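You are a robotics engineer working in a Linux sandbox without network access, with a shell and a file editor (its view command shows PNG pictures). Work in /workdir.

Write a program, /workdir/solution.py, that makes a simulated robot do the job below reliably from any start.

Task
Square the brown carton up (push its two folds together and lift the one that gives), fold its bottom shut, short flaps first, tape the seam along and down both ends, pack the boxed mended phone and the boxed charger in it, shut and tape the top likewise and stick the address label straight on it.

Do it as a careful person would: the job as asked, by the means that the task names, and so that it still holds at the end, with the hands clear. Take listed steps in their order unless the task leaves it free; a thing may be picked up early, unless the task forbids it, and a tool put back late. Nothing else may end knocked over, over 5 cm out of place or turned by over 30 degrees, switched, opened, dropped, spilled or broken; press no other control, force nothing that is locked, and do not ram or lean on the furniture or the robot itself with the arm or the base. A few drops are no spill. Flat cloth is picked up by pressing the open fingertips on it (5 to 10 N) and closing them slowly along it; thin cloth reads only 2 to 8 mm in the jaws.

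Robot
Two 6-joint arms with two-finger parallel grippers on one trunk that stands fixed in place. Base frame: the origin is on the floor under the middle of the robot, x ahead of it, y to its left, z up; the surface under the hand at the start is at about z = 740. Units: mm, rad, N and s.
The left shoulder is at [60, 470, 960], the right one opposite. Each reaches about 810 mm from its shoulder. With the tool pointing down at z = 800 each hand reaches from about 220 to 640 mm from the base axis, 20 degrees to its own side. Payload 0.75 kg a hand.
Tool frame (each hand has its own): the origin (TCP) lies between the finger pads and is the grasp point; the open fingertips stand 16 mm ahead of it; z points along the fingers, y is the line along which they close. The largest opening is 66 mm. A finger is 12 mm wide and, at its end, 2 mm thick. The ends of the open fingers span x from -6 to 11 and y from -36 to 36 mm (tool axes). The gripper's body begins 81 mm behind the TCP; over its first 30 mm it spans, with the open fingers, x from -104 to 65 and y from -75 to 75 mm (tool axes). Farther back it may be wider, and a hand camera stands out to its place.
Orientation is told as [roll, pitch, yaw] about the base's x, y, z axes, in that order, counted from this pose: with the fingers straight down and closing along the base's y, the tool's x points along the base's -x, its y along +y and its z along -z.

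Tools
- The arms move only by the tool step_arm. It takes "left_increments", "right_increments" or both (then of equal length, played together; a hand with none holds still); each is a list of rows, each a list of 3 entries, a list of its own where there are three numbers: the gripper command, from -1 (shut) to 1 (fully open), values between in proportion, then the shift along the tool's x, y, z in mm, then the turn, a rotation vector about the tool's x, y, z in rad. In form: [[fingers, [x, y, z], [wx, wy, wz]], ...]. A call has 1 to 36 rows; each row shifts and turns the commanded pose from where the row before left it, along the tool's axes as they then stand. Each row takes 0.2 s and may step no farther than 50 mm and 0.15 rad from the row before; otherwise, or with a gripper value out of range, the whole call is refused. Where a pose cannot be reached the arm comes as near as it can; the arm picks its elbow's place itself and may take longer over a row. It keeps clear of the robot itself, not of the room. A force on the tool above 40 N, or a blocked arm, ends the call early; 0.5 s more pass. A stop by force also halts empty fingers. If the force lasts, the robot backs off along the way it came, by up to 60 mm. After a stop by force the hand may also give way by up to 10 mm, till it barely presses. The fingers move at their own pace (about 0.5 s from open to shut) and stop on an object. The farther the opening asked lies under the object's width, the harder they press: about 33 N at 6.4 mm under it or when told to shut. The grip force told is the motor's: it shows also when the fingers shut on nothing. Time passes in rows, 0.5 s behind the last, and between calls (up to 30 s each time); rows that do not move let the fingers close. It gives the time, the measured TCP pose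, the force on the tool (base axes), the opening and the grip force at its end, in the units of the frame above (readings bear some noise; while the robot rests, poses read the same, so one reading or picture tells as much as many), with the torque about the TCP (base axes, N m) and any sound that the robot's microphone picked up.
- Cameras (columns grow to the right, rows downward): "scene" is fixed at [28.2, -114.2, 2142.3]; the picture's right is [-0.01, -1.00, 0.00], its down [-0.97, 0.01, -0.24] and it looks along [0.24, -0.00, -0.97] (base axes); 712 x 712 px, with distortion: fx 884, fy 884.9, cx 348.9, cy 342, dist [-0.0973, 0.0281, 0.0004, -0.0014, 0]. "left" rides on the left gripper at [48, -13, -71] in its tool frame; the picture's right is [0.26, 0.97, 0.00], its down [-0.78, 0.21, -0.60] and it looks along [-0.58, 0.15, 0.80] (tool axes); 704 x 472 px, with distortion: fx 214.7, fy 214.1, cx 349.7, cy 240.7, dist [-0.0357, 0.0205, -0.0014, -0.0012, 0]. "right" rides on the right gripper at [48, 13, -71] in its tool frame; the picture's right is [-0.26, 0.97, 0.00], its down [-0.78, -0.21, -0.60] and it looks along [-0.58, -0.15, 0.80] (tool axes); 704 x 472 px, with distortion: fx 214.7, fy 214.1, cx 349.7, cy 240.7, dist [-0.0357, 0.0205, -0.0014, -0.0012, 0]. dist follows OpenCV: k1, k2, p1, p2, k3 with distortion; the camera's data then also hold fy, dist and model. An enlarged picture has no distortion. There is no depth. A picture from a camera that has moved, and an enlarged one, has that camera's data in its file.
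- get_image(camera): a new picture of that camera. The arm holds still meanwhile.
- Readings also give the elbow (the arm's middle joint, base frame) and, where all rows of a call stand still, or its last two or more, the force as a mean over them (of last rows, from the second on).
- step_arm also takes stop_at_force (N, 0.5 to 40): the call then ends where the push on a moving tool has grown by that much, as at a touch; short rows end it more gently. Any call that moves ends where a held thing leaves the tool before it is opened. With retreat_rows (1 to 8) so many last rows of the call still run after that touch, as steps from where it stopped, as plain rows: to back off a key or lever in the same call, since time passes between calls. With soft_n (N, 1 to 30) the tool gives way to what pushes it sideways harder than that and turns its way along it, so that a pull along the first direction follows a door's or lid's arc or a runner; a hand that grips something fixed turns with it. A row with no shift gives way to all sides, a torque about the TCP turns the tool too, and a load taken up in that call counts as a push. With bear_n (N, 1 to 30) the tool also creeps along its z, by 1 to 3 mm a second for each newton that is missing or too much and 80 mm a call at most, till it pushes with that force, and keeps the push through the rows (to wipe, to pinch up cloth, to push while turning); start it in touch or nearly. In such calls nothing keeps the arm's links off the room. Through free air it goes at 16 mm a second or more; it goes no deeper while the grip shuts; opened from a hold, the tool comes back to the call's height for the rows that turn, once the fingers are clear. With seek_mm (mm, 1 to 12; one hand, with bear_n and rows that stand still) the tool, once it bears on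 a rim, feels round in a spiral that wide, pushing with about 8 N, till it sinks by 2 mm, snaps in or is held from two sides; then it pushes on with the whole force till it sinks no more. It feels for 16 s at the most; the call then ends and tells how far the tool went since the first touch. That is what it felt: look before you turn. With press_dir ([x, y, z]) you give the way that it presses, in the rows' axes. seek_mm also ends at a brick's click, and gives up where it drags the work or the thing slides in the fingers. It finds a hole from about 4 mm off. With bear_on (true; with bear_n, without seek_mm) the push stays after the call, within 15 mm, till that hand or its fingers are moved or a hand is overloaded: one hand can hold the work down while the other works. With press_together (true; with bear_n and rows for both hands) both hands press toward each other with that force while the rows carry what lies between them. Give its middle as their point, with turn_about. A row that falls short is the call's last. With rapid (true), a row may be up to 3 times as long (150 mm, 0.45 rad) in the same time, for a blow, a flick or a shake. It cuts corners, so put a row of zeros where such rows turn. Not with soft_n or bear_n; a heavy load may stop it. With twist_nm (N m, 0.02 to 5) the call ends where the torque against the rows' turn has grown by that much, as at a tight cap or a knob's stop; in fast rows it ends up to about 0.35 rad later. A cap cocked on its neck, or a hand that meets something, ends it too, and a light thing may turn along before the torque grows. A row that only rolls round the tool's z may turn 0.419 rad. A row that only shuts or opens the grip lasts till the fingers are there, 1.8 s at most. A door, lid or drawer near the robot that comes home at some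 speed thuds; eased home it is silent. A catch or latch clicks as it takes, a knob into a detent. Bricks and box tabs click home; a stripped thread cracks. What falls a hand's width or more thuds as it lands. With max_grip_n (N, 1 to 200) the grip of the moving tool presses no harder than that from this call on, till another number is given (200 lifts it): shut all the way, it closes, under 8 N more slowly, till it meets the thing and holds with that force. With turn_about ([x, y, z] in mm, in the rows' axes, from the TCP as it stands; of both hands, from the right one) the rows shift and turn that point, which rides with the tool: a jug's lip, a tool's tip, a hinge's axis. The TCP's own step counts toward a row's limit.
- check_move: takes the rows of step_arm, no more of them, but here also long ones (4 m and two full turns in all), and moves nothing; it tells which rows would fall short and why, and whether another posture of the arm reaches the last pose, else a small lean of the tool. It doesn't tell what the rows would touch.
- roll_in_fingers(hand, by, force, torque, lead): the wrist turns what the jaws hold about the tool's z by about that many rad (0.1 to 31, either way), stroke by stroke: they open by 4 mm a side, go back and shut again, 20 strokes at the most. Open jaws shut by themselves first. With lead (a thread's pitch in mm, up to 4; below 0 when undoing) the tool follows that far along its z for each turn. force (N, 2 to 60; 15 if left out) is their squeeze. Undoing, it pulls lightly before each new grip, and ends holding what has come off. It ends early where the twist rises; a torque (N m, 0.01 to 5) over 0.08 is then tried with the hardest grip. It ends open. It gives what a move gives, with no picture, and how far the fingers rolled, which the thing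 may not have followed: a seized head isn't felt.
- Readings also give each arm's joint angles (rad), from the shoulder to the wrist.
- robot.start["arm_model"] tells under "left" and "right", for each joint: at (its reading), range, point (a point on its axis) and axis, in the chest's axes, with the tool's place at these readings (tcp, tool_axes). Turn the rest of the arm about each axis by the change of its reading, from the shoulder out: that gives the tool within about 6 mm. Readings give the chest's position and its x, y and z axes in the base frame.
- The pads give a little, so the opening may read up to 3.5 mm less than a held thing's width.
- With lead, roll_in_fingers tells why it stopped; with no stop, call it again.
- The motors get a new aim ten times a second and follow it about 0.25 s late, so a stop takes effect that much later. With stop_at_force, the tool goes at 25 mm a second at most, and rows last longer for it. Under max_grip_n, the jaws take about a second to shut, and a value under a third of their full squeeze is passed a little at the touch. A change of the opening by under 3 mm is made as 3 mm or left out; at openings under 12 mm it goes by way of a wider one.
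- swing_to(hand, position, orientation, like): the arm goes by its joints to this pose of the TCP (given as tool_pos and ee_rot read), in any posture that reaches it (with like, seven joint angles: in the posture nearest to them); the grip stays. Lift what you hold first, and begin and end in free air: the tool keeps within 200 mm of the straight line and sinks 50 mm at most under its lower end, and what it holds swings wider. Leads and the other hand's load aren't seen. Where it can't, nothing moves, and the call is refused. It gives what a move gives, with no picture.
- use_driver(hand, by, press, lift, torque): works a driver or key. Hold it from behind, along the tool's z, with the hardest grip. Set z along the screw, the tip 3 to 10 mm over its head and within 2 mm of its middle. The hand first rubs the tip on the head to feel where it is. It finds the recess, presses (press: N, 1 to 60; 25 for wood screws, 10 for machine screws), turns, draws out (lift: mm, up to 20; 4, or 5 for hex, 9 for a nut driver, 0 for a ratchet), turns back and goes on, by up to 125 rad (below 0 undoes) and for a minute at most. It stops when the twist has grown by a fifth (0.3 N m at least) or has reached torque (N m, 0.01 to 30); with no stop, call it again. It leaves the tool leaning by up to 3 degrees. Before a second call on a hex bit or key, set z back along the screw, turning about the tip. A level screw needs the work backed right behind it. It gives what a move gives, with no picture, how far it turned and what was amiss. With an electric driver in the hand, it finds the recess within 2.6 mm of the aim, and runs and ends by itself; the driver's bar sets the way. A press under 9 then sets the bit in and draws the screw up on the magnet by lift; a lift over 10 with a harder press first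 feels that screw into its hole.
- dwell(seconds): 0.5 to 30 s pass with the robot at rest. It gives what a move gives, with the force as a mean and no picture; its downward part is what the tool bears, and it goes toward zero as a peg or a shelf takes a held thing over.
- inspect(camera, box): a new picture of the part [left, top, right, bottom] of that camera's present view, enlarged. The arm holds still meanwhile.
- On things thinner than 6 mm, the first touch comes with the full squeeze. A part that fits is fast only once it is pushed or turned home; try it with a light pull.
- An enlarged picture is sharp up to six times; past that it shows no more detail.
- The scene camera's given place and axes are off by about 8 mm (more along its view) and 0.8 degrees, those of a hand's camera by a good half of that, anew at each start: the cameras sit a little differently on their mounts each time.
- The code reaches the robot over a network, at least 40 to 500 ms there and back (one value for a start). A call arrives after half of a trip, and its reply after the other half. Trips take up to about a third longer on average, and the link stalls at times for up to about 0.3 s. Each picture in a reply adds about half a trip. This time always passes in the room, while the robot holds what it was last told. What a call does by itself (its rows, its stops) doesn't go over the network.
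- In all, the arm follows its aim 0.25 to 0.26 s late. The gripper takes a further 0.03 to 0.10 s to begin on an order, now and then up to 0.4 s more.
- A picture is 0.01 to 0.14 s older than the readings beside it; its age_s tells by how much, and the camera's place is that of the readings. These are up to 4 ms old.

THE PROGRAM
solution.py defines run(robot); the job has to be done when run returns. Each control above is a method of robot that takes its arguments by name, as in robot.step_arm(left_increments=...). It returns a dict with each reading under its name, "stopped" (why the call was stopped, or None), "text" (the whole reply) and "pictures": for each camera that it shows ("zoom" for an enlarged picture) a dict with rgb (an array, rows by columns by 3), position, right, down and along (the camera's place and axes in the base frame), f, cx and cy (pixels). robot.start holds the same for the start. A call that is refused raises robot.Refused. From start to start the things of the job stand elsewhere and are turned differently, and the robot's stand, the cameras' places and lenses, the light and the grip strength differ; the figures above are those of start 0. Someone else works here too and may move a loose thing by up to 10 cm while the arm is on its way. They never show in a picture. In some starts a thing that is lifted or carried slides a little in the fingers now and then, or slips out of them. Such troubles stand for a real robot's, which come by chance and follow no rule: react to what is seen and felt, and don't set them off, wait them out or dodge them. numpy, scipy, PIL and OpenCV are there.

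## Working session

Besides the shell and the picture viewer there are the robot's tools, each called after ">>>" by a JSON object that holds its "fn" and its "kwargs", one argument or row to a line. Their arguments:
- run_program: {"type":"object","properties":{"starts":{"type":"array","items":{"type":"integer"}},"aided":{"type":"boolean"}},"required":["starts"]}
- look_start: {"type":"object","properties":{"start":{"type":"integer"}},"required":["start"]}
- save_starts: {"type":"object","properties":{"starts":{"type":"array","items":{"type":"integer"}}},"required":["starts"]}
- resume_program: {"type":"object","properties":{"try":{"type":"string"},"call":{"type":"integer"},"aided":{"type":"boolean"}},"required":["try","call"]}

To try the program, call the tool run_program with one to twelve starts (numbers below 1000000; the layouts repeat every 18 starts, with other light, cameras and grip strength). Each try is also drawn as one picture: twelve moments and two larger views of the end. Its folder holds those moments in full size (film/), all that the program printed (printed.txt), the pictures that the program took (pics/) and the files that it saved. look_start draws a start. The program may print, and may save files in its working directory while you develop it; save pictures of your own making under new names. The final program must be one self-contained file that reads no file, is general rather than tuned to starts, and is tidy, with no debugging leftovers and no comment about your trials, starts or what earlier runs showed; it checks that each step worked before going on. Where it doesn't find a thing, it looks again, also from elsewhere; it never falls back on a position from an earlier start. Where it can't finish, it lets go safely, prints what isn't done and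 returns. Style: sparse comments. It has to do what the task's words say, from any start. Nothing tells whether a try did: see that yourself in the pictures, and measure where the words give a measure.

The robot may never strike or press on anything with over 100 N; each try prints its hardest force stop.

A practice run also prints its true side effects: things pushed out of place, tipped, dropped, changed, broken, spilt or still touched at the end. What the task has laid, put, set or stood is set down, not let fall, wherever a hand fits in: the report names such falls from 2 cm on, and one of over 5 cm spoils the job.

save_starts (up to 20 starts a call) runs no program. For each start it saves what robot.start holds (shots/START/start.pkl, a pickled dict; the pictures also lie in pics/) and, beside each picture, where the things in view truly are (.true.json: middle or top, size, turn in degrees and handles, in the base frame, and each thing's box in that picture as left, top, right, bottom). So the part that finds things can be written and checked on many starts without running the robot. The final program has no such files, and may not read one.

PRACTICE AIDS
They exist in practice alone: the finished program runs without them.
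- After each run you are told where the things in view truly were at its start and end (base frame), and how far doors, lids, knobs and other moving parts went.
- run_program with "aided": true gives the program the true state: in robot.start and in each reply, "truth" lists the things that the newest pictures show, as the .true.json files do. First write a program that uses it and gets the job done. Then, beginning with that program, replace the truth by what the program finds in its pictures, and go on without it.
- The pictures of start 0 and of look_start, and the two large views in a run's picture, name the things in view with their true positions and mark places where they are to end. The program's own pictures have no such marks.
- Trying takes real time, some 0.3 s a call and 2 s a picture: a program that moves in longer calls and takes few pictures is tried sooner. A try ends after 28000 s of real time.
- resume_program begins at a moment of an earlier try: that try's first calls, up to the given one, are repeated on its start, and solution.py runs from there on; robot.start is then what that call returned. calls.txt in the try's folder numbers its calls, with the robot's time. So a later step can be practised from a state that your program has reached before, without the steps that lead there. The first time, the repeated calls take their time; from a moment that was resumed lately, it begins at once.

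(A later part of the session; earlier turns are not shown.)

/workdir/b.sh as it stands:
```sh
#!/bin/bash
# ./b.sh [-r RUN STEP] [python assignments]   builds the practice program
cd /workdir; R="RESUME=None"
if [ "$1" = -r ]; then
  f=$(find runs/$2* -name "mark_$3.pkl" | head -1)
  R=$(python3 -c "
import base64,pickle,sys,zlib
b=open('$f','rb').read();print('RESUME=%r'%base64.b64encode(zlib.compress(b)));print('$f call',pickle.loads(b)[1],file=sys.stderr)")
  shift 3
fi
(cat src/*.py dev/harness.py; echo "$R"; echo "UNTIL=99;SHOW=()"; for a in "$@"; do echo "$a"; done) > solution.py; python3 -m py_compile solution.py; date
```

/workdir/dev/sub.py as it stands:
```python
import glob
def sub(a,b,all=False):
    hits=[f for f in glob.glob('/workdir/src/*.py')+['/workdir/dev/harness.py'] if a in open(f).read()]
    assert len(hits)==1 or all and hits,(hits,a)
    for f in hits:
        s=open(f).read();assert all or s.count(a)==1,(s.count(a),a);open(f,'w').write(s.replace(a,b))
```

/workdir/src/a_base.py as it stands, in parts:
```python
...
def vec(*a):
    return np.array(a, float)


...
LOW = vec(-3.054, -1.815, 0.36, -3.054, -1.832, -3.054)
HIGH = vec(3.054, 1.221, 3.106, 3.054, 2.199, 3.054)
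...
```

```bash
cd /workdir && sed -n 331,640p src/g_job.py; cat dev/harness.py
```

```text
            self.carry(next(standing_way(tube, self.spots.stood)), self.spots.stood)
        if not isinstance(self.look(), Standing):
            raise Failed('the carton does not stand')

    def start_flaps(self, carton, poses, angles, light=False):
        """Bends in each open flap while the other hand backs the wall, or the flap above it if the carton would tip."""
        def pair(k, angle, off, back):
            backing = (max(angles[1 - k], 20 * k) + 8, 18) if light else (0, -12)
            return [poses(carton, angle, 46, off)[i] if i == k else poses(carton, *backing, back)[i] for i in (0, 1)]

        for k, start in enumerate(angles):
            if start < 20:
                self.rig.both(pair(k, start, 30, 40), pair(k, start, 14, 10), step=20)
                self.rig.both(*[pair(k, angle, 0, 0) for angle in np.linspace(start, 55, 6)], step=6)
                self.rig.both(pair(k, 20, 15, 15), pair(k, 0, 40, 45), step=15)

    def fold_shorts(self, spot):
        rig, carton = self.rig, self.settle(spot, 35)
        rig.enter_both([short_poses(carton, 0, 60, 35), short_poses(carton, 90), short_poses(carton, 170)])
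        self.sight.confirm('carton')
        self.start_flaps(carton, short_poses, carton.shorts)
        rig.both(short_poses(carton, 0, 40, 15))
        rig.both(*[short_poses(carton, angle) for angle in np.linspace(0, 175, 17)], step=12)
        rig.dwell(25)
        rig.both(*[short_poses(carton, angle) for angle in np.linspace(175, 70, 8)], short_poses(carton, 30, 120, 20), step=20)
        if min(self.look(shorts=(93, 93)).shorts) < 78:
            raise Failed('a short flap has sprung back')

    def swivel(self, side, flap, goal, by):
        rig = self.rig
        carton = self.note(self.look().facing(goal.az - by / 2))
        if carton.off(goal) > 15:
            mount = self.planner.swivel_mount(side, carton, goal, flap)[0]

            def pose(t, height, grip=-1.0, along=0):
                return swivel_pose(carton, goal, flap, mount, t, height, grip, along)[0]

            way = [pose(t, 1) for t in np.linspace(0, 1, 8)]
            rig.enter(side, [pose(0, 60, 0.0)] + way)
            self.sight.confirm('carton')
            rig.go(side, pose(0, 0, 0.0))
            if rig.fingers(side, -1.0, 20 if 'phone' in rig.boxes else 200) < 1:
                raise Failed('the flap was not gripped')
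            self.note(carton.towards(goal, 1))
            rig.go(side, *way, step=12, twist=0.08)
            if side == 'right':  # the drag skews the untaped walls: go through their play and halfway back
                rig.go(side, pose(1, 1, along=16), step=4)
                rig.go(side, pose(1, 1, along=9), step=2)
            rig.fingers(side, 0.0)
            rig.go(side, moved(rig.arm[side].aim, -rig.arm[side].aim.R[:, 2] * 60))
            if self.look().off(goal) > 20:
                raise Failed('the carton did not follow the hand')

    def fold_longs(self, spot):
        rig, carton = self.rig, self.settle(spot, 35)
        rig.enter_both([long_poses(carton, min(carton.longs), 55, 45), long_poses(carton, 0, -12), long_poses(carton, 90)])
        self.sight.confirm('carton')
        self.start_flaps(carton, long_poses, carton.longs[::-1], carton.level == RIM_ON_FLAPS)
        rig.both(long_poses(carton, 10, 46, 15))
        rig.both(*[long_poses(carton, angle) for angle in np.linspace(10, 100, 10)], step=8)
        rig.dwell(20)
        rig.both(*[long_poses(carton, angle) for angle in (80, 60, 40)], long_poses(carton, 30, 90, 40), step=15)
        if min(self.look(longs=(53, 53)).longs) < 36:
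            raise Failed('a long flap did not fold')

    def turn_over(self):
        if self.look().level == RIM_ON_FLAPS:
            carton = self.settle(self.spots.taped, 25)
            self.carry(next(flipping_way(carton, self.spots.flipped)), self.spots.flipped)
        if self.look().level != RIM_UPRIGHT:
            raise Failed('the carton is not upright')

    def spread(self):
        rig, carton = self.rig, self.settle(self.spots.flipped, 35)
        way = [splay_poses(carton, *k) for k in SPLAYING]
        rig.enter_both(way)
        self.sight.confirm('carton')
        rig.both(*way[1:3], step=12)
        rig.both(*way[3:7], step=8)
        rig.both(*way[7:], step=12)
        if max(self.look(longs=SPLAYED).longs) > -8:
            raise Failed('a long flap did not stay open')

    # ------------------------------------------------------------- the tape

    def find_gun(self):
        self.rig.park()
        self.gun = self.sight.gun(self.gun)
        self.rig.boxes.update(gun_boxes(self.gun))
        return self.gun

    def at_home(self, gun, _):
        return norm(gun.p + gun.R @ ROLL - self.gun_home.p - self.gun_home.R @ ROLL) < 35 and norm(rotvec(gun.R.T @ self.gun_home.R)) < 0.25

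    def restore_gun(self, good):
        """Brings the gun towards its place, however it has come to lie, until it lies well enough."""
        rig, planner = self.rig, self.planner
        for _ in range(5):
            gun = self.find_gun()
            if good(gun, rig.hull):
                return
            way, cost = planner.leading(gun, rig.hull)
            if cost > 5 + planner.leading(self.gun_home, rig.hull)[1]:
                self.nudge('right', 'gun', planner.dragging(gun, rig.hull))
            elif on_edge(gun):
                self.lead_gun(way, 33, 200)
            else:
                self.lead_gun(way, 22, 18)
                self.gun = self.gun_home
        raise Failed('the tape gun could not be brought to its place')

    def lead_gun(self, way, width, force):
        rig = self.rig
        rig.enter('right', [moved(way[0], Z * 80)._replace(grip=0.7)] + way)
        self.sight.confirm('gun', 'right')
        rig.go('right', way[0], step=15)
        if abs(rig.fingers('right', -1.0, force) - width) > 5:
            raise Failed('the tape gun was not gripped')
        rig.go('right', *way[1:], step=12)
        rig.fingers('right', 0.7)
        rig.go('right', moved(self.right.aim, -self.right.aim.R[:, 2] * 80))

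    def take_gun(self):
        rig, way = self.rig, lift_way(self.gun)
        rig.enter('right', [moved(way[0], Z * 80)._replace(grip=1.0)] + way)
        self.sight.confirm('gun', 'right')
        rig.go('right', moved(way[0], Z * 25), way[0], step=15)
        if abs(rig.fingers('right', -1.0) - 22) > 5:
            raise Failed('the tape gun was not gripped')
        self.held_gun, self.right.load = SQUARE_HOLD, gun_balls()
        rig.go('right', *way[1:7], step=12)
        rig.go('right', *way[7:], step=15)
        self.right.weight = GUN_WEIGHT
        self.measure_gun()

    def measure_gun(self):
        if self.right.gap < 10:
            self.released('right')
            raise Failed('the tape gun slipped out')
        held = self.held_gun = self.sight.held_gun(self.held_gun)
        self.right.point, self.right.load = held.p + held.R @ ROLLER, gun_balls(held)

    def return_gun(self):
        rig = self.rig
        rig.boxes.update(gun_boxes(self.gun_home))
        rig.enter('right', lift_way(self.gun_home, LOWERING, self.held_gun))
        self.measure_gun()
        way = lift_way(self.gun_home, LOWERING, self.held_gun)
        rig.go('right', *way[:3], step=15)
        self.right.weight = 2.5
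        rig.go('right', *way[3:], step=12)
        self.measure_gun()
        rig.go('right', lift_way(self.gun_home, LOWERING, self.held_gun)[-1], step=5, twist=0.05)
        rig.fingers('right', 1.0)
        self.released('right')
        self.gun = self.gun_home
        rig.go('right', moved(self.right.aim, Z * 90))

    def roll(self, *keys, push=ZERO, **options):
        self.rig.go('right', *[self.roller_pose(key, push) for key in keys], **options)

    def roller_pose(self, key, push):
        """Where the forearm would reach its stop, the gun is turned a little off the seam."""
        for yaw in range(9):
            pose = roller_pose(self.carton, self.held_gun, *key, push=push, yaw=yaw)
            if joint_margin(self.right.inverse(pose, self.right.q_aim)) > 0.04:
                break
        return pose

    def tape_wall(self, end, keys):
        """Rolls along an end wall. The gun gives in the fingers, so the hand wrings it until it presses hard enough."""
        press = -self.carton.u * end * 5
        self.roll((end * 134, *keys[0]), step=10)
        self.measure_gun()
        self.roll((end * 134, *keys[0]), (end * 126, *keys[0]), step=5)
        self.rig.hears('rip')
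        for wring in -end * np.arange(0, 28, 3):
            self.roll((end * 124, *keys[0], wring), push=press)
            if -end * self.right.torque @ self.carton.v > 0.92:
                break
        self.roll(*[(end * 124, *key, wring) for key in keys[1:]], push=press, step=4)
        if not self.rig.hears('rip'):
            raise Failed('no tape was laid on the end wall')
        return wring

    def tape_seam(self):
        rig, carton, up = self.rig, self.carton, 15.0
        self.roll((128, -7, 0), (128, 26, 0), (106, 26, 0), step=6, twist=0.07)
        self.measure_gun()
        for along in (106, 106, 82, 58, 34, 34, 10, -14, -38, -62, -86, -106):
            self.roll((along, up, np.interp(along, (-108, -10, 30, 106), (22, 12, 3, 0))), push=-Z * 7.5, step=6)
            up = np.clip(up + 0.8 * self.right.lag()[2], 0, 24)
            if along == 34 and self.left.aim.push[2] > -19:
                rig.go('left', hold_pose(carton, 25), hold_pose(carton, 20, aside=True), hold_pose(carton, 0, 20, True), step=10)
        self.roll((-108, up + 3, 22), (-122, up + 3, 45), (-133, 3, 62), step=5, twist=0.07)

    def cut_tape(self, wring):
        self.rig.hears('snap')
        for tilt in (50, 46, 42, 38, 34, 30):
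            self.roll((-124 - 0.4 * max(0, 40 - tilt), -49, tilt, wring), push=self.carton.u * 4)
            if self.rig.hears('snap'):
                break
        self.roll((-128, -49, tilt, wring / 2), (-142, -40, 40, wring / 2), (-150, 40, 55), step=10)

    def tape(self, spot):
        if self.sealed != spot:
            self.restore_gun(self.planner.liftable)
            self.lay_tape(self.settle(spot, 22))
            self.sealed = spot
            self.return_gun()
            self.rig.go('left', hold_pose(self.carton, 40, aside=True), step=10)
        if not self.sight.taped(self.look()):
            self.sealed = None
            raise Failed('the tape does not cover the seam')

    def lay_tape(self, carton):
        rig = self.rig
        rig.enter('left', [hold_pose(carton, 58), hold_pose(carton), hold_pose(carton, aside=True)])
        self.sight.confirm('carton')
        rig.go('left', hold_pose(carton, 40), hold_pose(carton, 0, 17), step=8)
        self.note(carton._replace(longs=SHUT))
        self.take_gun()
        rig.enter('right', [roller_pose(carton, self.held_gun, *k) for k in [(148, -25, 0)] + TAPING])
        self.measure_gun()
        self.tape_wall(1, [(-51, 0), (-7, 0)])
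        self.tape_seam()
        self.cut_tape(self.tape_wall(-1, [(-16, 63), (-30, 61), (-48, 56)]))

    # ------------------------------------------------------------ the label

    def take_label(self, skew):
        rig = self.rig
        label = self.feeder = self.sight.label(self.feeder)
        rig.boxes.update(feeder_boxes(label))
        if not self.label_waits():
            raise Failed('there is no label on the feeder')

        def pose(*k):
            return label_pose(label.p, label.R[:, 0], skew, *k)

        rig.enter('left', [pose(-30, 50, 30, 0.0), pose(-15, 0, 15), pose(15, 0, 15), pose(-20, 70, 15)])
        self.sight.confirm('label', 'left')
        rig.go('left', pose(-25, 10, 18), pose(-15, 0, 15), step=15)
        rig.go('left', pose(15, -0.5, 15), step=8)
        rig.fingers('left', -1.0, 20)
        self.held_label, self.left.load = True, vec((0, 0, TIP + 35, 80))
        rig.go('left', pose(12, 10, 15), pose(0, 30, 15), step=4)
        rig.go('left', pose(-20, 70, 15), step=8)
        rig.go('left', pose(-20, 130, 15))

    def label_waits(self):
        return self.sight.label_at(self.feeder.p, azimuth(self.feeder.R[:, 0])) is not None

    def stick_label(self, carton):
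        rig, skew = self.rig, self.planner.label_skew(carton)[0]
        if not self.held_label:
            self.take_label(skew)
        slid = ZERO

        def pose(depth, height, grip=None):
            return label_pose(carton.at(-slid[0], LABEL_ASIDE - slid[1], CARD), heading(carton.az - slid[2]), skew, depth, height, 24, grip)

        def dab(along):
            rig.go('right', dab_pose(carton, along, LABEL_ASIDE, 20), dab_pose(carton, along, LABEL_ASIDE, 4))
            rig.go('right', dab_pose(carton, along, LABEL_ASIDE, 0, 8), step=3)

        rig.enter('left', [pose(15, 115), pose(15, 5)])
        self.sight.confirm('carton')
        seen = self.sight.held_label(skew)
        if seen is not None:
            slid = seen - np.clip(seen, (-4, -4, -4), (6, 4, 2))
        elif self.label_waits():
            self.released('left')
            raise Failed('the label was not gripped')
        rig.go('left', pose(15, 80))
        rig.go('left', pose(15, 45), pose(15, 5), step=6)
        rig.enter('right', [dab_pose(carton, along, LABEL_ASIDE, 50) for along in (40, -40)])
        dab(40)
        rig.go('left', pose(15, 8, -0.6))
        self.released('left')
        rig.dwell(1)
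        rig.go('left', pose(-20, 16), step=5)
        rig.go('left', pose(-60, 70))
        for along in (0, -40):
            rig.go('right', moved(self.right.aim, Z * 20))
            dab(along)
        rig.go('right', moved(self.right.aim, Z * 60))

    def label(self):
        self.stick_label(self.settle(self.spots.top, 150 if self.held_label else 35))
        carton = self.look().facing(0)
        az = self.sight.label_at(carton.at(0, LABEL_ASIDE, CARD), carton.az)
        if az is None or abs(az - carton.az) > 6:
            raise Failed('the label is not on straight')


def run(robot):
    job = Job(robot)
    steps = job.steps()
    for k, (_, step) in enumerate(steps):
        try:
            job.attempt(step)
        except Failed:
            print('Not done:', '; '.join(what for what, _ in steps[k:]))
            return
    print('The carton is packed, taped and labelled.')


# ---- practice harness
GUN_MIDDLE=vec(153.5,17,0)
import pickle,base64,time,traceback
LOG=open('log.txt','w') if not globals().get('OFFLINE') else open('/tmp/log.txt','w')
T={};NOW={};SHOTS=[];N=[0]
def log(*a): print(N[0],*a,file=LOG,flush=True)
def fm(v): return '['+' '.join(f'{x:.0f}' for x in np.ravel(v))+']'
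def fc(c):
    if isinstance(c,Lying): return f'L({c.x:.0f},{c.y:.0f},{c.az:.0f}) th{c.angle:.1f}'
    if isinstance(c,Standing): return f'S({c.x:.0f},{c.y:.0f},{c.az:.0f}) z{c.level:.0f} s{fm(c.shorts)} l{fm(c.longs)} k{c.skew:.1f}'
    return str(c)
def absorb(r):
    if r.get('truth'):
        NOW.clear()
        for t in r['truth']: NOW[t['name'].replace('brown carton ','')]=t
        T.update(NOW)
_call=Rig.call
def call(self,name,**k):
    try: r=_call(self,name,**k)
    except Failed as e: N[0]+=REFUSED_COUNTS;log(name,'REFUSED',e);raise
    N[0]+=1;absorb(r)
    if name in('step_arm','dwell'):
        sides=[s for s in SIDES if s+'_increments' in k or name=='dwell'];self.pending=(name,sides,len(k.get(sides[0]+'_increments',[])),r.get('heard'),r['stopped'],r.get('clock'))
        if r['stopped'] or name=='dwell' or 'max_grip_n' in k: flush(self)
    elif r.get('stopped') or r.get('heard'): log(name,r.get('stopped'),r.get('heard'))
    return r
REFUSED_COUNTS=1
def flush(rig):
    p=rig.__dict__.pop('pending',None)
    if p: log(p[0][:4],p[2],f't{p[5]:.0f}',' '.join(f'{s[0]}{fm(a.p)} e{fm(a.lag())} F{fm(a.force)} Ty{a.torque[1]:.2f} g{a.gap:.1f}' for s in p[1] for a in [rig.arm[s]]),p[3] or '',p[4] or '')
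_play=Rig.play
def play(self,paths,**o):
    for side in paths:
        if self.arm[side].command is None: self.swing(side,self.arm[side].q)
    size=4 if any(self.arm[s].weight>3 for s in paths) else 36
    self.rows(*next(iter(paths.items())))
    for i in range(0,min(map(len,paths.values())),size): _play(self,{s:p[i:i+size] for s,p in paths.items()},**o);flush(self)
Rig.call,Rig.play=call,play
_view=Eyes.view
def view(self,picture,camera):
    v=_view(self,picture,camera);v.n=N[0];SHOTS.append(v);return v
Eyes.view=view
def true_carton(guess):
    t=T['brown carton'];P=lambda k:vec(*NOW[k]['pivot'])
    th=next((a+b*NOW[k]['now'] for k,a,b in(('left wall',0,1),('right wall',0,1),('back wall',180,-1)) if k in NOW),None)
    if th is None: th=T['left wall']['now']
    if t['tilt']<20 and t['centre'][2]<760: return Lying(*t['centre'][:2],t['yaw'],th)
    if abs(t['tilt']-90)>12: raise Failed(f'carton tumbled {t}')
    c=vec(*t['centre']);e='bottom' if c[2]>830 else 'top';w=heading(t['yaw']);n=across(w);n=n*np.sign(n@(vec(*T['inside']['top'])-c))
    cs,sn=cos_sin(th);m=c+n*76.8*sn+w*75*cs;az=guess.az+wrap(t['yaw']-guess.az,180);u,v=heading(az),heading(az+90)
    longs,shorts=list(getattr(guess,'longs',(0,0))),list(getattr(guess,'shorts',(0,0)))
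    for k,d,axis,out in(('front',-n,v,longs),('back',n,v,longs),('left',-w,u,shorts),('right',w,u,shorts)):
        if f'{k} {e} flap' in NOW: out[int(d@axis>0)]=NOW[f'{k} {e} flap']['now']
    return Standing(*m[:2],az,RIM_ON_FLAPS if e=='bottom' else RIM_UPRIGHT,tuple(shorts),tuple(longs),(90-th)*np.sign((w@u)*(n@v)))
NAMES={'charger':'boxed charger','phone':'boxed mended phone'}
def true_item(name):
    t=T[NAMES[name]];half=ITEMS[name]/2
    if t['tilt']>45: half=half[[0,2,1]]
    return Box(vec(*t['centre']),turn(Z,t['yaw']),half)
def true_gun():
    t=T['red tape gun'];Q=turn(Z,t['yaw']);return Frame(vec(*t['centre'])-Q@GUN_MIDDLE,Q)
def true_label():
    t=T['address label'];return Frame(vec(*t['centre']),turn(Z,wrap(t['yaw']+90,180)))
class Free: pass
class TrueSight: pass
def true_held_gun(a):
    t=T['red tape gun'];c,h=(a.R.T@(vec(*p)-a.p) for p in(t['centre'],t['handles'][0]));d=DOWN@(c-h)
    G=DOWN@turn(Y,-np.degrees(np.arctan2(d[2],d[0])))@turn(Z,np.degrees(np.arctan2(d[1],np.hypot(d[0],d[2])))-10.3)
    return Frame(c-G@GUN_MIDDLE,G)
def par(h,h0): R=h.R@h0.R.T;return np.r_[h.p+h.R@GRASP-h0.p-h0.R@GRASP,np.degrees(rotvec(R))]
SCORE=[0]
_refine=refine
def refine(*a,**k):
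    f=_refine(*a,**k);SCORE.append(f.score);return f
def versus(s,k,a,r):
    if r is None: return 'None'
    if k=='carton':
        try: t=true_carton(r)
        except Exception as e: return fc(r)+f' truth? {e}'
        return f"{fc(r)} sc{s.found['carton'][1]:.2f} err{fm([r.x-t.x,r.y-t.y,wrap(r.az-t.az,180)])}"+('' if type(t) is type(r) and t.level==r.level else ' WRONG STATE')+(f' true th{t.angle}' if isinstance(t,Lying) else f' true k{t.skew:.1f}')
    if k=='item': t=true_item(a[0]);return f"{a[0]} {fm(r.centre)} sc{s.found[a[0]][1]:.2f} err{fm([*(r.centre-t.centre),wrap(azimuth(r.R[:,0])-azimuth(t.R[:,0]),180)])}"
    if k=='gun': t=T['red tape gun'];return f"{fm(r.p+r.R@GUN_MIDDLE)} {azimuth(r.R[:,0]):.0f} n{r.R[2,2]:.0f} t{r.R[2,1]:.0f} sc{s.found[k][1]:.2f} true{fm(t['centre'])} {t['yaw']:.0f} tilt{t['tilt']}"
    if k in('gun','label'): t=true_gun() if k=='gun' else true_label();return f"{fm(r.p)} {azimuth(r.R[:,0]):.0f} sc{s.found[k][1]:.2f} err{fm([*(r.p-t.p),wrap(azimuth(r.R[:,0])-azimuth(t.R[:,0]))])}"
    if k=='held_gun':
        arm=s.rig.arm['right'];t=true_held_gun(arm);return f"{fm(par(r,SQUARE_HOLD))} sc{max(SCORE[2::2]):.2f} true{fm(par(t,SQUARE_HOLD))} roller err{fm(arm.R@(r.p+r.R@ROLLER-t.p-t.R@ROLLER))}"
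    if k=='inside': t=true_item(a[0]);return f"{a[0]} {fm(r.centre)} {fm(r.half)} sc{s.found[a[0]][1]:.2f} err{fm([*(r.centre-t.centre),wrap(azimuth(r.R[:,0])-azimuth(t.R[:,0]),180)])} along {(r.centre-a[1].at(0))@a[1].u:.0f}"
    if k=='held_item': return f"{fm(r.p-a[0].p)} {fm(np.degrees(rotvec(r.R@a[0].R.T)))} sc{max(SCORE[2::2]):.2f}"
    if k=='survey': return ' '.join([fc(r.flat),*[versus(s,'item',[n],b) for n,b in r.items.items()],versus(s,'gun',0,r.gun),versus(s,'label',0,r.label),f'front {r.front}'])
    return str(np.round(r,1)) if k in('held_label','label_at') else str(r)
def plain(x):
    if hasattr(x,'_fields'): return (type(x).__name__,[plain(k) for k in x],'nt')
    if isinstance(x,dict): return {k:plain(v) for k,v in x.items()}
    if isinstance(x,(tuple,list)): return type(x)(plain(k) for k in x)
    if type(x).__name__ in('Job','Rig','Arm','Planner','Eyes','View','Free','Sight','TrueSight','Recorded'): return (type(x).__name__,id(x),'ref')
    return x
def freeze(root,skip=('robot','rgb','swept','cache','found','near')):
    objs={}
    def walk(x):
        if isinstance(x,dict): [walk(v) for v in x.values()]
        elif isinstance(x,(tuple,list)): [walk(v) for v in x]
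        elif isinstance(plain(x),tuple) and id(x) not in objs:
            d={k:v for k,v in x.__dict__.items() if k not in skip};objs[id(x)]=plain(d);walk(d)
    walk(root);return plain(root),objs
def thaw(frozen):
    root,objs=frozen;made={}
    def up(x):
        if isinstance(x,tuple) and len(x)==3 and isinstance(x[2],str) and x[2]=='nt': return globals()[x[0]](*[up(k) for k in x[1]])
        if isinstance(x,tuple) and len(x)==3 and isinstance(x[2],str) and x[2]=='ref':
            if x[1] not in made: c=globals()[x[0]];made[x[1]]=o=c.__new__(c);o.__dict__.update(up(objs[x[1]]))
            return made[x[1]]
        if isinstance(x,dict): return {k:up(v) for k,v in x.items()}
        if isinstance(x,(tuple,list)): return type(x)(up(k) for k in x)
        return x
    return up(root)
RECORD=[]
class Recorded:
    def __init__(s,inner): s.inner=inner
    def __getattr__(s,k):
        if k=='inner' or k.startswith('__'): raise AttributeError(k)
        f=getattr(s.inner,k)
        if not callable(f): return f
        def g(*a):
            SHOTS.clear();del SCORE[1:];r=None;t0=time.process_time()
            try: r=f(*a);return r
            finally:
                try: text=versus(s.inner,k,a,r) if k!='confirm' else a[0]+fm(vec(*SCORE[1:])*100)
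                except Exception as e: text=f'{fc(r)} ({e!r})'
                log('SEE',k,text,f'{time.process_time()-t0:.1f}s')
                RECORD.append(freeze(dict(kind=k,args=a,result=r,views=list(SHOTS),arm=s.inner.rig.arm,truth=dict(NOW),step=STEP[0])))
        return g
STEP=[0]
def run(robot):
    first=0;absorb(robot.start)
    if RESUME:
        import zlib
        first,N[0],known,st=pickle.loads(zlib.decompress(base64.b64decode(RESUME)));job=thaw(st);T.update(known);job.rig.robot=robot;job.rig.boxes=job.planner.boxes;job.planner.swept=[]
        job.sight=job.sight.inner
        job.sight.found={};job.gun_home=job.planner.layout.gun;job.__dict__.setdefault('charger_end',1)
    else: job=Job(robot)
    job.sight=Recorded(job.sight);steps=job.steps();t0=time.process_time();line=[]
    try:
        for k in range(first,min(len(steps),UNTIL)):
            STEP[0]=k
            if k: pickle.dump((k,N[0],T,freeze(job)),open(f'mark_{k}.pkl','wb'))
            log('==== STEP',k,steps[k][0])
            def step():
                try: steps[k][1]()
                except Failed as e: log('FAILED',e,'<'.join(f'{f.name}:{f.lineno}' for f in traceback.extract_tb(e.__traceback__)[::-1]));print(f'  @{N[0]} step {k}',end=' ');raise
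            job.attempt(step);log('DONE',fc(job.carton))
            if k in SHOW: print(k,fc(job.carton))
            if k==18 and 'address label' in T:
                c=true_carton(job.carton.facing(0));t=T['address label'];d=vec(*t['centre'])-c.at(0);print('label',fm([d@c.u,d@c.v,d[2]]),'skew',round(wrap(t['yaw']+90-c.az,180),1),t['tilt'])
        else:
            if UNTIL<len(steps): pickle.dump((UNTIL,N[0],T,freeze(job)),open(f'mark_{UNTIL}.pkl','wb'))
    except Failed: print('NOT DONE from',k,steps[k][0])
    finally: pickle.dump(RECORD,open('record.pkl','wb'));print('calls',N[0],'cpu',round(time.process_time()-t0))
```

```bash
cd /workdir && cat dev/x12.py; python3 - <<'E'
import sys; sys.path.insert(0,'dev')
from sub import sub
sub("""HIGH = vec(3.054, 1.221, 3.106, 3.054, 2.199, 3.054)
""","""HIGH = vec(3.054, 1.221, 3.106, 3.054, 2.199, 3.054)
BENT = LOW + vec(0, 0, 0.14, 0, 0, 0)  # a stretched elbow follows its aim badly
""")
sub("""        if (q < LOW).any() or (q > HIGH).any():
            q = least_squares(miss, np.clip(q, LOW + 0.1, HIGH - 0.1), bounds=(LOW, HIGH)).x""","""        if (q < BENT).any() or (q > HIGH).any():
            q = least_squares(miss, np.clip(q, BENT + 0.1, HIGH - 0.1), bounds=(BENT, HIGH)).x""")
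E
./b.sh; cat src/b_cal.py src/e_fit.py
```

```text
def fold_longs(self,spot):
    rig, carton = self.rig, self.settle(spot, 35)
    rig.enter_both([long_poses(carton, min(carton.longs), 55, 45), long_poses(carton, 0, -12), long_poses(carton, 90)])
    a=self.left
    for r in range(2):
        for k in range(9):
            p=long_poses(carton,0,100,0)[0]
            p=moved(p,-Y*(k*5-10)+Z*0)
            rig.go('left',p,step=10)
            log('   q',(a.q-a.q_aim).round(3),'aim',a.q_aim.round(2),'told-cmd',fm(a.told[0]-a.command[0]))
        rig.go('left',long_poses(carton, 0, 100, 45)[0]);log('   back q',(a.q-a.q_aim).round(3),fm(a.told[0]-a.command[0]))
        LOW[2]=.5
    LOW[2]=.5
    rig.both(long_poses(carton, min(carton.longs), 55, 45))
    self.start_flaps(carton, long_poses, carton.longs[::-1], carton.level == RIM_ON_FLAPS)
    rig.both(long_poses(carton, 10, 46, 15))
    for angle in np.linspace(10, 100, 10):
        rig.both(long_poses(carton, angle), step=8);log('   q',(a.q-a.q_aim).round(3),'aim',a.q_aim.round(2),'told-cmd',fm(a.told[0]-a.command[0]))
    rig.dwell(20)
    rig.both(*[long_poses(carton, angle) for angle in (80, 60, 40)], long_poses(carton, 30, 90, 40), step=15)
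    self.look(longs=(53,53))
Job.fold_longs=fold_longs
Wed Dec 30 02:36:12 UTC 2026


# ------------------------------------------------------------- calibration

VIEWS = {'left': [[-.6, .52, .73, -.05, 1.94, .54], [-.23, .25, 1.87, -1.16, 1.13, 1.99],
                  [.4, -.04, 2.39, -.9, 1.2, 1.75], [.05, .24, 1.79, -.88, 1.35, -.54],
                  [-.53, .14, 2.01, -1.44, .83, -1.12], [-.61, -.03, 1.85, -.93, .36, .96],
                  [-1.38, -.25, 2.2, 1.13, .75, -1.13], [-1.3, -.07, 2.11, .88, 1.01, -2.26]],
         'right': [[1.59, -.3, 2.25, -1.17, 1.43, 1.36], [1.32, -.03, 2.39, -1.59, .45, 1.5],
                   [.73, .36, 1.11, -.44, 1.96, 2.03], [.42, .47, 1.03, .87, 1.6, .73],
                   [.02, .27, 1.85, .93, 1.29, -1.7], [-.54, .08, 2.33, 1.12, 1.63, .23],
                   [.6, .07, 2.16, 1.46, .52, .83], [-.37, -.72, 2.38, 1.05, 1.07, .39]]}
# Planes on which pictures are laid flat for matching: corner, step to the right, step down, size.
SHEETS = [(vec(780, 650, 785), vec(0, -1.1, 0), vec(-1.1, 0, 0), (1300, 600)),
          (vec(790, 150, 1060), vec(0, -1.1, 0), vec(-0.45, 0, -1), (720, 340))]
# Unknowns: camera shift, camera turn and, for an arm, joint offsets and shift of its base.
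UNKNOWNS = {'left': slice(0, 15), 'right': slice(15, 30), 'scene': slice(30, 36)}
SPREAD = np.r_[np.tile([3, 3, 7] + [.006] * 3 + [.02, .01, .01, .05, .03, .03, 4, 4, 1.5], 2), [8] * 3, [.012] * 3]


class View:
    """A picture with its camera; q holds the joint angles for a hand's camera."""

    def __init__(self, picture, camera, q=None):
        self.rgb, self.camera, self.q = picture['rgb'], camera, q
        u, _, vt = np.linalg.svd(np.c_[picture['right'], picture['down'], picture['along']])
        self.told = self.c, self.R = vec(*picture['position']), u @ vt
        self.f = vec(picture['f'], picture.get('fy', picture['f']))
        self.middle = vec(picture['cx'], picture['cy']) - 0.5
        self.dist = vec(*picture.get('dist', [0] * 5))
        self.size = vec(*self.rgb.shape[1::-1])

    def corrected(self, unknowns):
        (c, R), x = self.told, unknowns[UNKNOWNS[self.camera]]
        if self.q is None:
            return c + x[:3], R @ from_rotvec(x[3:6])
        (p0, R0), (p1, R1) = forward(self.camera, self.q), forward(self.camera, self.q + x[6:12])
        return p1 + x[12:] + R1 @ (R0.T @ (c - p0) + x[:3]), R1 @ R0.T @ R @ from_rotvec(x[3:6])

    def project(self, points):
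        d = (points - self.c) @ self.R
        x, y = np.moveaxis(np.clip(d[..., :2] / np.maximum(d[..., 2:], 1e-3), -3, 3), -1, 0)
        k1, k2, p1, p2, k3 = self.dist
        r = x * x + y * y
        return np.stack([x * k + 2 * p1 * x * y + p2 * (r + 2 * x * x),
                         y * k + p1 * (r + 2 * y * y) + 2 * p2 * x * y], -1) * self.f + self.middle

    def inside(self, pixels, border=0):
        return ((pixels > border) & (pixels < self.size - 1 - border)).all(-1)

    def reduced(self, k):
        view = copy(self)
        view.rgb = cv2.resize(self.rgb, None, fx=1 / k, fy=1 / k, interpolation=cv2.INTER_AREA)
        view.f, view.middle, view.size = self.f / k, (self.middle + 0.5) / k - 0.5, self.size / k
        return view

    def sheet(self, corner, right, down, size):
        """The picture laid onto a plane, and where that plane is in view."""
        i, j = np.meshgrid(np.arange(size[0]), np.arange(size[1]))
        pixels = self.project(corner + i[..., None] * right + j[..., None] * down).astype(np.float32)
        return cv2.remap(self.rgb, pixels, None, cv2.INTER_CUBIC, borderMode=cv2.BORDER_REPLICATE), self.inside(pixels)


def features(view, sheet):
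    """Rays (camera axes) to the picture's corners and blobs, and what they look like."""
    image, seen = view.sheet(*sheet)
    image = cv2.cvtColor(image, cv2.COLOR_RGB2GRAY)
    sift = cv2.SIFT_create(1200, contrastThreshold=0.02)
    found = sift.detect(image, cv2.erode(seen.astype(np.uint8), np.ones((9, 9))))
    found = {(round(k.pt[0]), round(k.pt[1])): k for k in found if k.size < 14}
    if len(found) < 5:
        return None
    found, looks = sift.compute(image, [cv2.KeyPoint(*k.pt, k.size, 0, k.response, k.octave) for k in found.values()])
    xy = np.array([k.pt for k in found]) - 0.25
    rays = (sheet[0] + xy[:, :1] * sheet[1] + xy[:, 1:] * sheet[2] - view.c) @ view.R
    return unit(rays), np.sqrt(looks / np.maximum(looks.sum(1, keepdims=True), 1))


def meet(c1, d1, c2, d2):
    """How far two rays miss each other, how far along each that is, and the sine between them."""
    n = np.cross(d1, d2)
    nn = np.maximum((n * n).sum(-1), 1e-9)
    b = c2 - c1
    return (b * n).sum(-1) / np.sqrt(nn), (np.cross(b, d2) * n).sum(-1) / nn, (np.cross(b, d1) * n).sum(-1) / nn, np.sqrt(nn)


def matches(views):
    """Rows of: two views, and the ray in each to one and the same feature."""
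    out = []
    for sheet in SHEETS:
        found = [features(view, sheet) for view in views]
        for i, j in product(range(len(views)), repeat=2):
            if j >= i or not found[i] or not found[j] or views[i].camera == views[j].camera == 'scene':
                continue
            likeness = found[i][1] @ found[j][1].T
            best = likeness.argmax(1)
            second, first = np.sqrt(np.maximum(2 - 2 * np.sort(likeness, 1)[:, -2:], 0)).T
            rays = found[i][0], found[j][0][best]
            miss, t1, t2, sine = meet(views[i].c, rays[0] @ views[i].R.T, views[j].c, rays[1] @ views[j].R.T)
            height = views[i].c[2] + t1 * (rays[0] @ views[i].R[2])
            good = np.flatnonzero((first < 0.8 * second) & (first < 0.5) & (likeness.argmax(0)[best] == np.arange(len(best)))
                                  & (abs(miss) < 70) & (t1 > 90) & (t2 > 90) & (abs(height - 875) < 275) & (sine > 0.15))
            if len(good) >= 4:
                out += [(i, j, *rays[0][k], *rays[1][k]) for k in good[np.argsort(first[good])][:60]]
    return np.array(out).reshape(-1, 8)


def calibrate(views):
    """The errors of joints and cameras that make the views agree, and how many matches bear them out."""
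    pairs = matches(views)
    first, second = pairs[:, :2].T.astype(int)
    focal = vec(*[min(view.f[0], 2000) for view in views])

    def misses(x):
        c, R = map(np.array, zip(*[view.corrected(x) for view in views]))
        miss, t1, t2, _ = meet(c[first], np.einsum('nij,nj->ni', R[first], pairs[:, 2:5]),
                               c[second], np.einsum('nij,nj->ni', R[second], pairs[:, 5:]))
        return miss, np.sqrt((t1 / focal[first]) ** 2 + (t2 / focal[second]) ** 2 + 1)

    x = np.zeros(len(SPREAD))
    for scale in (12, 6, 3, 1.5, 1, 0.6, 0.4, 0.4, 0.4):
        miss, noise = misses(x)
        weight = 1 / (1 + (miss / noise / scale) ** 2) / noise / max(scale, 1)
        J = np.array([(misses(x + dx)[0] - miss) * weight / 0.01 for dx in np.diag(SPREAD * 0.01)]).T
        x = x - SPREAD * np.linalg.solve(J.T @ J + np.eye(len(x)), J.T @ (miss * weight) + x / SPREAD)
    miss, noise = misses(x)
    return x, (abs(miss) < noise).sum()


class Eyes:
    """Takes pictures, with the cameras' places put right."""

    def __init__(self, rig):
        self.rig = rig
        self.errors = np.zeros(len(SPREAD))
        self.whole = View(rig.robot.start['pictures']['scene'], 'scene')

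    def view(self, picture, camera):
        view = View(picture, camera, self.rig.arm[camera].q if camera in SIDES else None)
        view.c, view.R = view.corrected(self.errors)
        return view

    def picture(self, camera):
        return self.view(self.rig.call('get_image', camera=camera)['pictures'][camera], camera)

    def zoom(self, centre, half, whole=None):
        """An enlarged part of the scene camera's view, or of the given one."""
        whole = whole if whole and whole.camera in SIDES else self.whole
        reach = min(half * whole.f[0] / norm(centre - whole.c), whole.size.min() / 2 - 1)
        middle = np.clip(whole.project(centre), reach, whole.size - reach)
        box = [int(k) for k in np.r_[middle - reach, middle + reach]]
        return self.view(self.rig.call('inspect', camera=whole.camera, box=box)['pictures']['zoom'], whole.camera)

    def calibrate(self):
        rig = self.rig
        rig.glide(PARK)
        views = [self.zoom(vec(480, 80, 780), 330), self.zoom(vec(520, -340, 780), 330)]
        for goals in zip(*VIEWS.values()):
            rig.glide({side: vec(*q) for side, q in zip(SIDES, goals)})
            views += [self.picture(side) for side in SIDES]
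        rig.glide(PARK)
        self.errors, support = calibrate(views)
        if support < 300:
            raise Failed('the cameras could not be calibrated')
        for side, arm in rig.arm.items():
            arm.offsets, arm.shift = np.split(self.errors[UNKNOWNS[side]][6:], [6])
            rig.swing(side, PARK[side])
        for view in views + [self.whole]:
            view.c, view.R = view.corrected(self.errors)
        return views


# ----------------------------------------------- fitting shapes to pictures

CORNERS = np.array(list(product((-1, 1), repeat=3)))
EDGES = np.array([(i, j) for i in range(8) for j in range(i) if i ^ j in (1, 2, 4)])

FAINT = 0.012

Shape = namedtuple('Shape', 'boxes lines', defaults=(np.zeros((0, 2, 3)),))
Fit = namedtuple('Fit', 'x score weight', defaults=(0,))  # the edges' support: its mean, and its sum beyond chance


def segments(shape):
    return np.vstack([shape.lines] + [(box.centre + CORNERS * box.half @ box.R.T)[EDGES] for box in shape.boxes])


def polyline(points):
    return np.stack([points[:-1], points[1:]], 1)


def arc(centre, R, radius, count, first=0, last=360):
    return polyline(centre + np.array([heading(a) for a in np.linspace(first, last, count + 1)]) * radius @ R.T)


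def hidden(points, eye, boxes, balls=()):
    """Which points lie behind boxes or balls."""
    out = np.zeros(points.shape[:-1], bool)
    for box in boxes:
        t = np.array([side * (box.half - 0.4) - (points - box.centre) @ box.R for side in (-1, 1)]) / ((eye - points) @ box.R + 1e-9)
        out |= np.maximum(t.min(0).max(-1), 0) < np.minimum(t.max(0).min(-1), 1)
    rays, far = unit(points - eye), norm(points - eye)
    for *centre, radius in balls:
        along = rays @ (centre - eye)
        out |= norm(centre - eye) ** 2 - along ** 2 + (along - np.clip(along, 0, far)) ** 2 < radius ** 2
    return out


def tones(rgb):
    """Brightness and two colour differences, all independent of the light's strength."""
    r, g, b = np.moveaxis(np.log(cv2.GaussianBlur(rgb.astype(np.float32), (0, 0), 0.7) + 15), -1, 0)
    return np.dstack([(r + g + b) / 3, 2 * (r - g), 1.2 * (g - b)])


def sample(image, pixels):
    flat = pixels.reshape(-1, 2).astype(np.float32)
    padded = np.vstack([flat, np.zeros((-len(flat) % 1000, 2), np.float32)]).reshape(-1, 1000, 2)
    values = cv2.remap(image, padded, None, cv2.INTER_LINEAR).reshape(padded.shape[0] * 1000, -1)
    return values[:len(flat)].reshape(pixels.shape[:-1] + (-1,))


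class Edges:
    """The edges in a view, but for those behind the given boxes and balls."""

    def __init__(self, view, boxes=(), balls=()):
        self.view, self.image = view, tones(view.rgb)
        self.boxes, self.balls = list(boxes), [ball for ball in balls if norm(ball[:3] - view.c) > ball[3] + 5]

    def sees(self, points, boxes=()):
        return self.view.inside(self.view.project(points), 4) & ~hidden(points, self.view.c, self.boxes + list(boxes), self.balls)

    def at(self, points):
        return sample(self.image, self.view.project(points))

    def pieces(self, shape, length):
        """The shape's edges in short pieces: the segment and the stretch of it for each one that is in view."""
        lines = segments(shape)
        counts = np.round(norm(lines[:, 1] - lines[:, 0]) / length + 0.1).astype(int)
        index = np.repeat(np.arange(len(lines)), counts)
        t = (np.concatenate([np.arange(n) for n in counts])[:, None] + np.linspace(0.1, 0.9, 9)) / counts[index, None]
        points = on_lines(lines, index, t[:, ::4])
        pixels = self.view.project(points)
        seen = self.sees(points, shape.boxes).all(1) & (norm(pixels[:, 2] - pixels[:, 0]) > 4)
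        if len(shape.boxes) > 1:
            seen &= (gaps_to(shape.boxes, np.c_[points[:, 1], np.zeros(len(t))][:, None]) < 0.5).sum(1) < 2
        return index[seen], t[seen]

    def peaks(self, pixels, normals, reach):
        """Offsets and strengths of the edges that run along each piece."""
        offsets = np.arange(-16, 17)
        profile = sample(self.image, pixels[:, :, None] + normals[:, None, None] * offsets[:, None]).mean(1)
        slope = norm(profile[:, 2:] - profile[:, :-2]) / 2
        before, here, after = slope[:, :-2], slope[:, 1:-1], slope[:, 2:]
        faint = FAINT ** 2 + (3 * np.percentile(slope, 30, axis=1, keepdims=True)) ** 2
        strength = (here > before) * (here >= after) * (abs(offsets[2:-2]) <= reach) * here ** 2 / (here ** 2 + faint)
        places = offsets[2:-2] + np.clip((after - before) / (4 * here - 2 * after - 2 * before + 1e-9), -0.5, 0.5)
        best = np.argsort(-strength, 1)[:, :8]
        return np.take_along_axis(places, best, 1), np.take_along_axis(strength, best, 1)

    def linearised(self, shapes, index, t, reach):
        """Per piece: how it shifts from the first shape to the others, and the edges near it."""
        pixels = self.view.project(on_lines(segments(shapes[0]), index, t))
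        normals = unit(pixels[:, -1] - pixels[:, 0]) @ [[0, 1], [-1, 0]]
        shifts = [((self.view.project(on_lines(segments(shape), index, t[:, 4:5]))[:, 0] - pixels[:, 4]) * normals).sum(1)
                  for shape in shapes[1:]]
        return np.array(shifts).reshape(-1, len(index)).T, *self.peaks(pixels, normals, reach)

    def directions(self, centre):
        """Each pixel's nearby edges as a vector of twice their angle; none where a level is hidden."""
        scale, level = self.view.f[0] / norm(self.view.c - centre), grid(centre, 450, 6)
        dy, dx = np.gradient(cv2.GaussianBlur(self.image, (0, 0), 1), axis=(0, 1))
        energy = cv2.GaussianBlur((dx * dx + dy * dy).sum(-1), (0, 0), 3) + (FAINT / 2) ** 2
        for pixel in self.view.project(level[hidden(level, self.view.c, self.boxes, self.balls)]).astype(int):
            cv2.circle(energy, pixel.tolist(), int(16 * scale + 1), 1e9, -1)
        return cv2.GaussianBlur(np.dstack([(dx * dx - dy * dy).sum(-1), 2 * (dx * dy).sum(-1)]) / energy[..., None], (0, 0), 2.5 * scale)


def on_lines(lines, index, t):
    return lines[index, None, 0] + (lines[index, None, 1] - lines[index, None, 0]) * t[..., None]


def refine(picture, shape, x, spread, rounds=((14, 2.5), (8, 1.5), (5, 0.9)), length=12, guess=None):
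    """The parameters near x at which the shape's edges best lie on those of the picture."""
    random, spread = np.random.default_rng(0), vec(*spread)
    x, guess = vec(*x), vec(*x if guess is None else guess)
    for reach, width in rounds:
        shapes = [shape(*x + dx) for dx in np.vstack([0 * x, np.diag(spread * 0.05)])]
        index, t = picture.pieces(shapes[0], length)
        if not len(index):
            return Fit(x, 0)
        J, places, strengths = picture.linearised(shapes, index, t, reach)
        offsets = np.arange(-4 * reach - 4, 4 * reach + 5) / 4
        table = (strengths[..., None] * np.exp(-0.5 * ((offsets - places[..., None]) / width) ** 2)).max(1)
        table[:, [0, -1]] = 0

        def support(steps):
            columns = np.clip(np.rint((steps @ J.T / 0.05 - offsets[0]) * 4).astype(int), 0, len(offsets) - 1)
            return table[np.arange(len(J)), columns].sum(-1)

        step, scatter = 0 * x, np.eye(len(x)) * min(1, reach / 10) ** 2
        for _ in range(9):
            steps = np.vstack([step, random.multivariate_normal(step, scatter, 500)])
            gain = support(steps) - 0.5 * ((steps + (x - guess) / spread) ** 2).sum(1)
            best = steps[np.argsort(-gain)[:40]]
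            step, scatter = best[0], np.cov(best.T) * 1.2 + np.eye(len(x)) * 1e-5
        x = x + step * spread
    return Fit(x, support(step) / (len(J) + 6), support(step) - 0.2 * len(J))


def grid(centre, reach, step=5, axes=np.eye(3)):
    """Level points around a centre, as far as reach along the first two axes."""
    i, j = np.meshgrid(*[np.arange(-(k // step), k // step + 1) * step for k in np.broadcast_to(reach, 2)], indexing='ij')
    return centre + i[..., None] * axes[:, 0] + j[..., None] * axes[:, 1]


def search(picture, shape, places, azimuths, count=4):
    """The likeliest x, y and azimuth for a shape that keeps its form."""
    view, centre = picture.view, np.median(places, 0)
    field = picture.directions(centre)
    found = []
    for az in azimuths:
        placed = shape(*centre[:2], az)
        index, t = picture.pieces(placed, 12)
        if len(index) > 10:
            ends = on_lines(segments(placed), index, t[:, 3:6:2])[::len(index) // 100 + 1]
            dx, dy = unit(np.diff(view.project(ends), axis=1)[:, 0]).T
            along = sample(field, view.project(ends.mean(1) + (places - centre)[:, None])) * np.c_[dy * dy - dx * dx, -2 * dx * dy]
            scores = along.sum(2).mean(1)
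            found += [(scores[k], *places[k, :2], az) for k in np.argsort(-scores)[:25]]
    out = []
    for _, *x in sorted(found, reverse=True):
        if len(out) < count and all(norm((vec(*x) - other) * (1, 1, 1.5)) > 18 for other in out):
            out.append(x)
    return out
```

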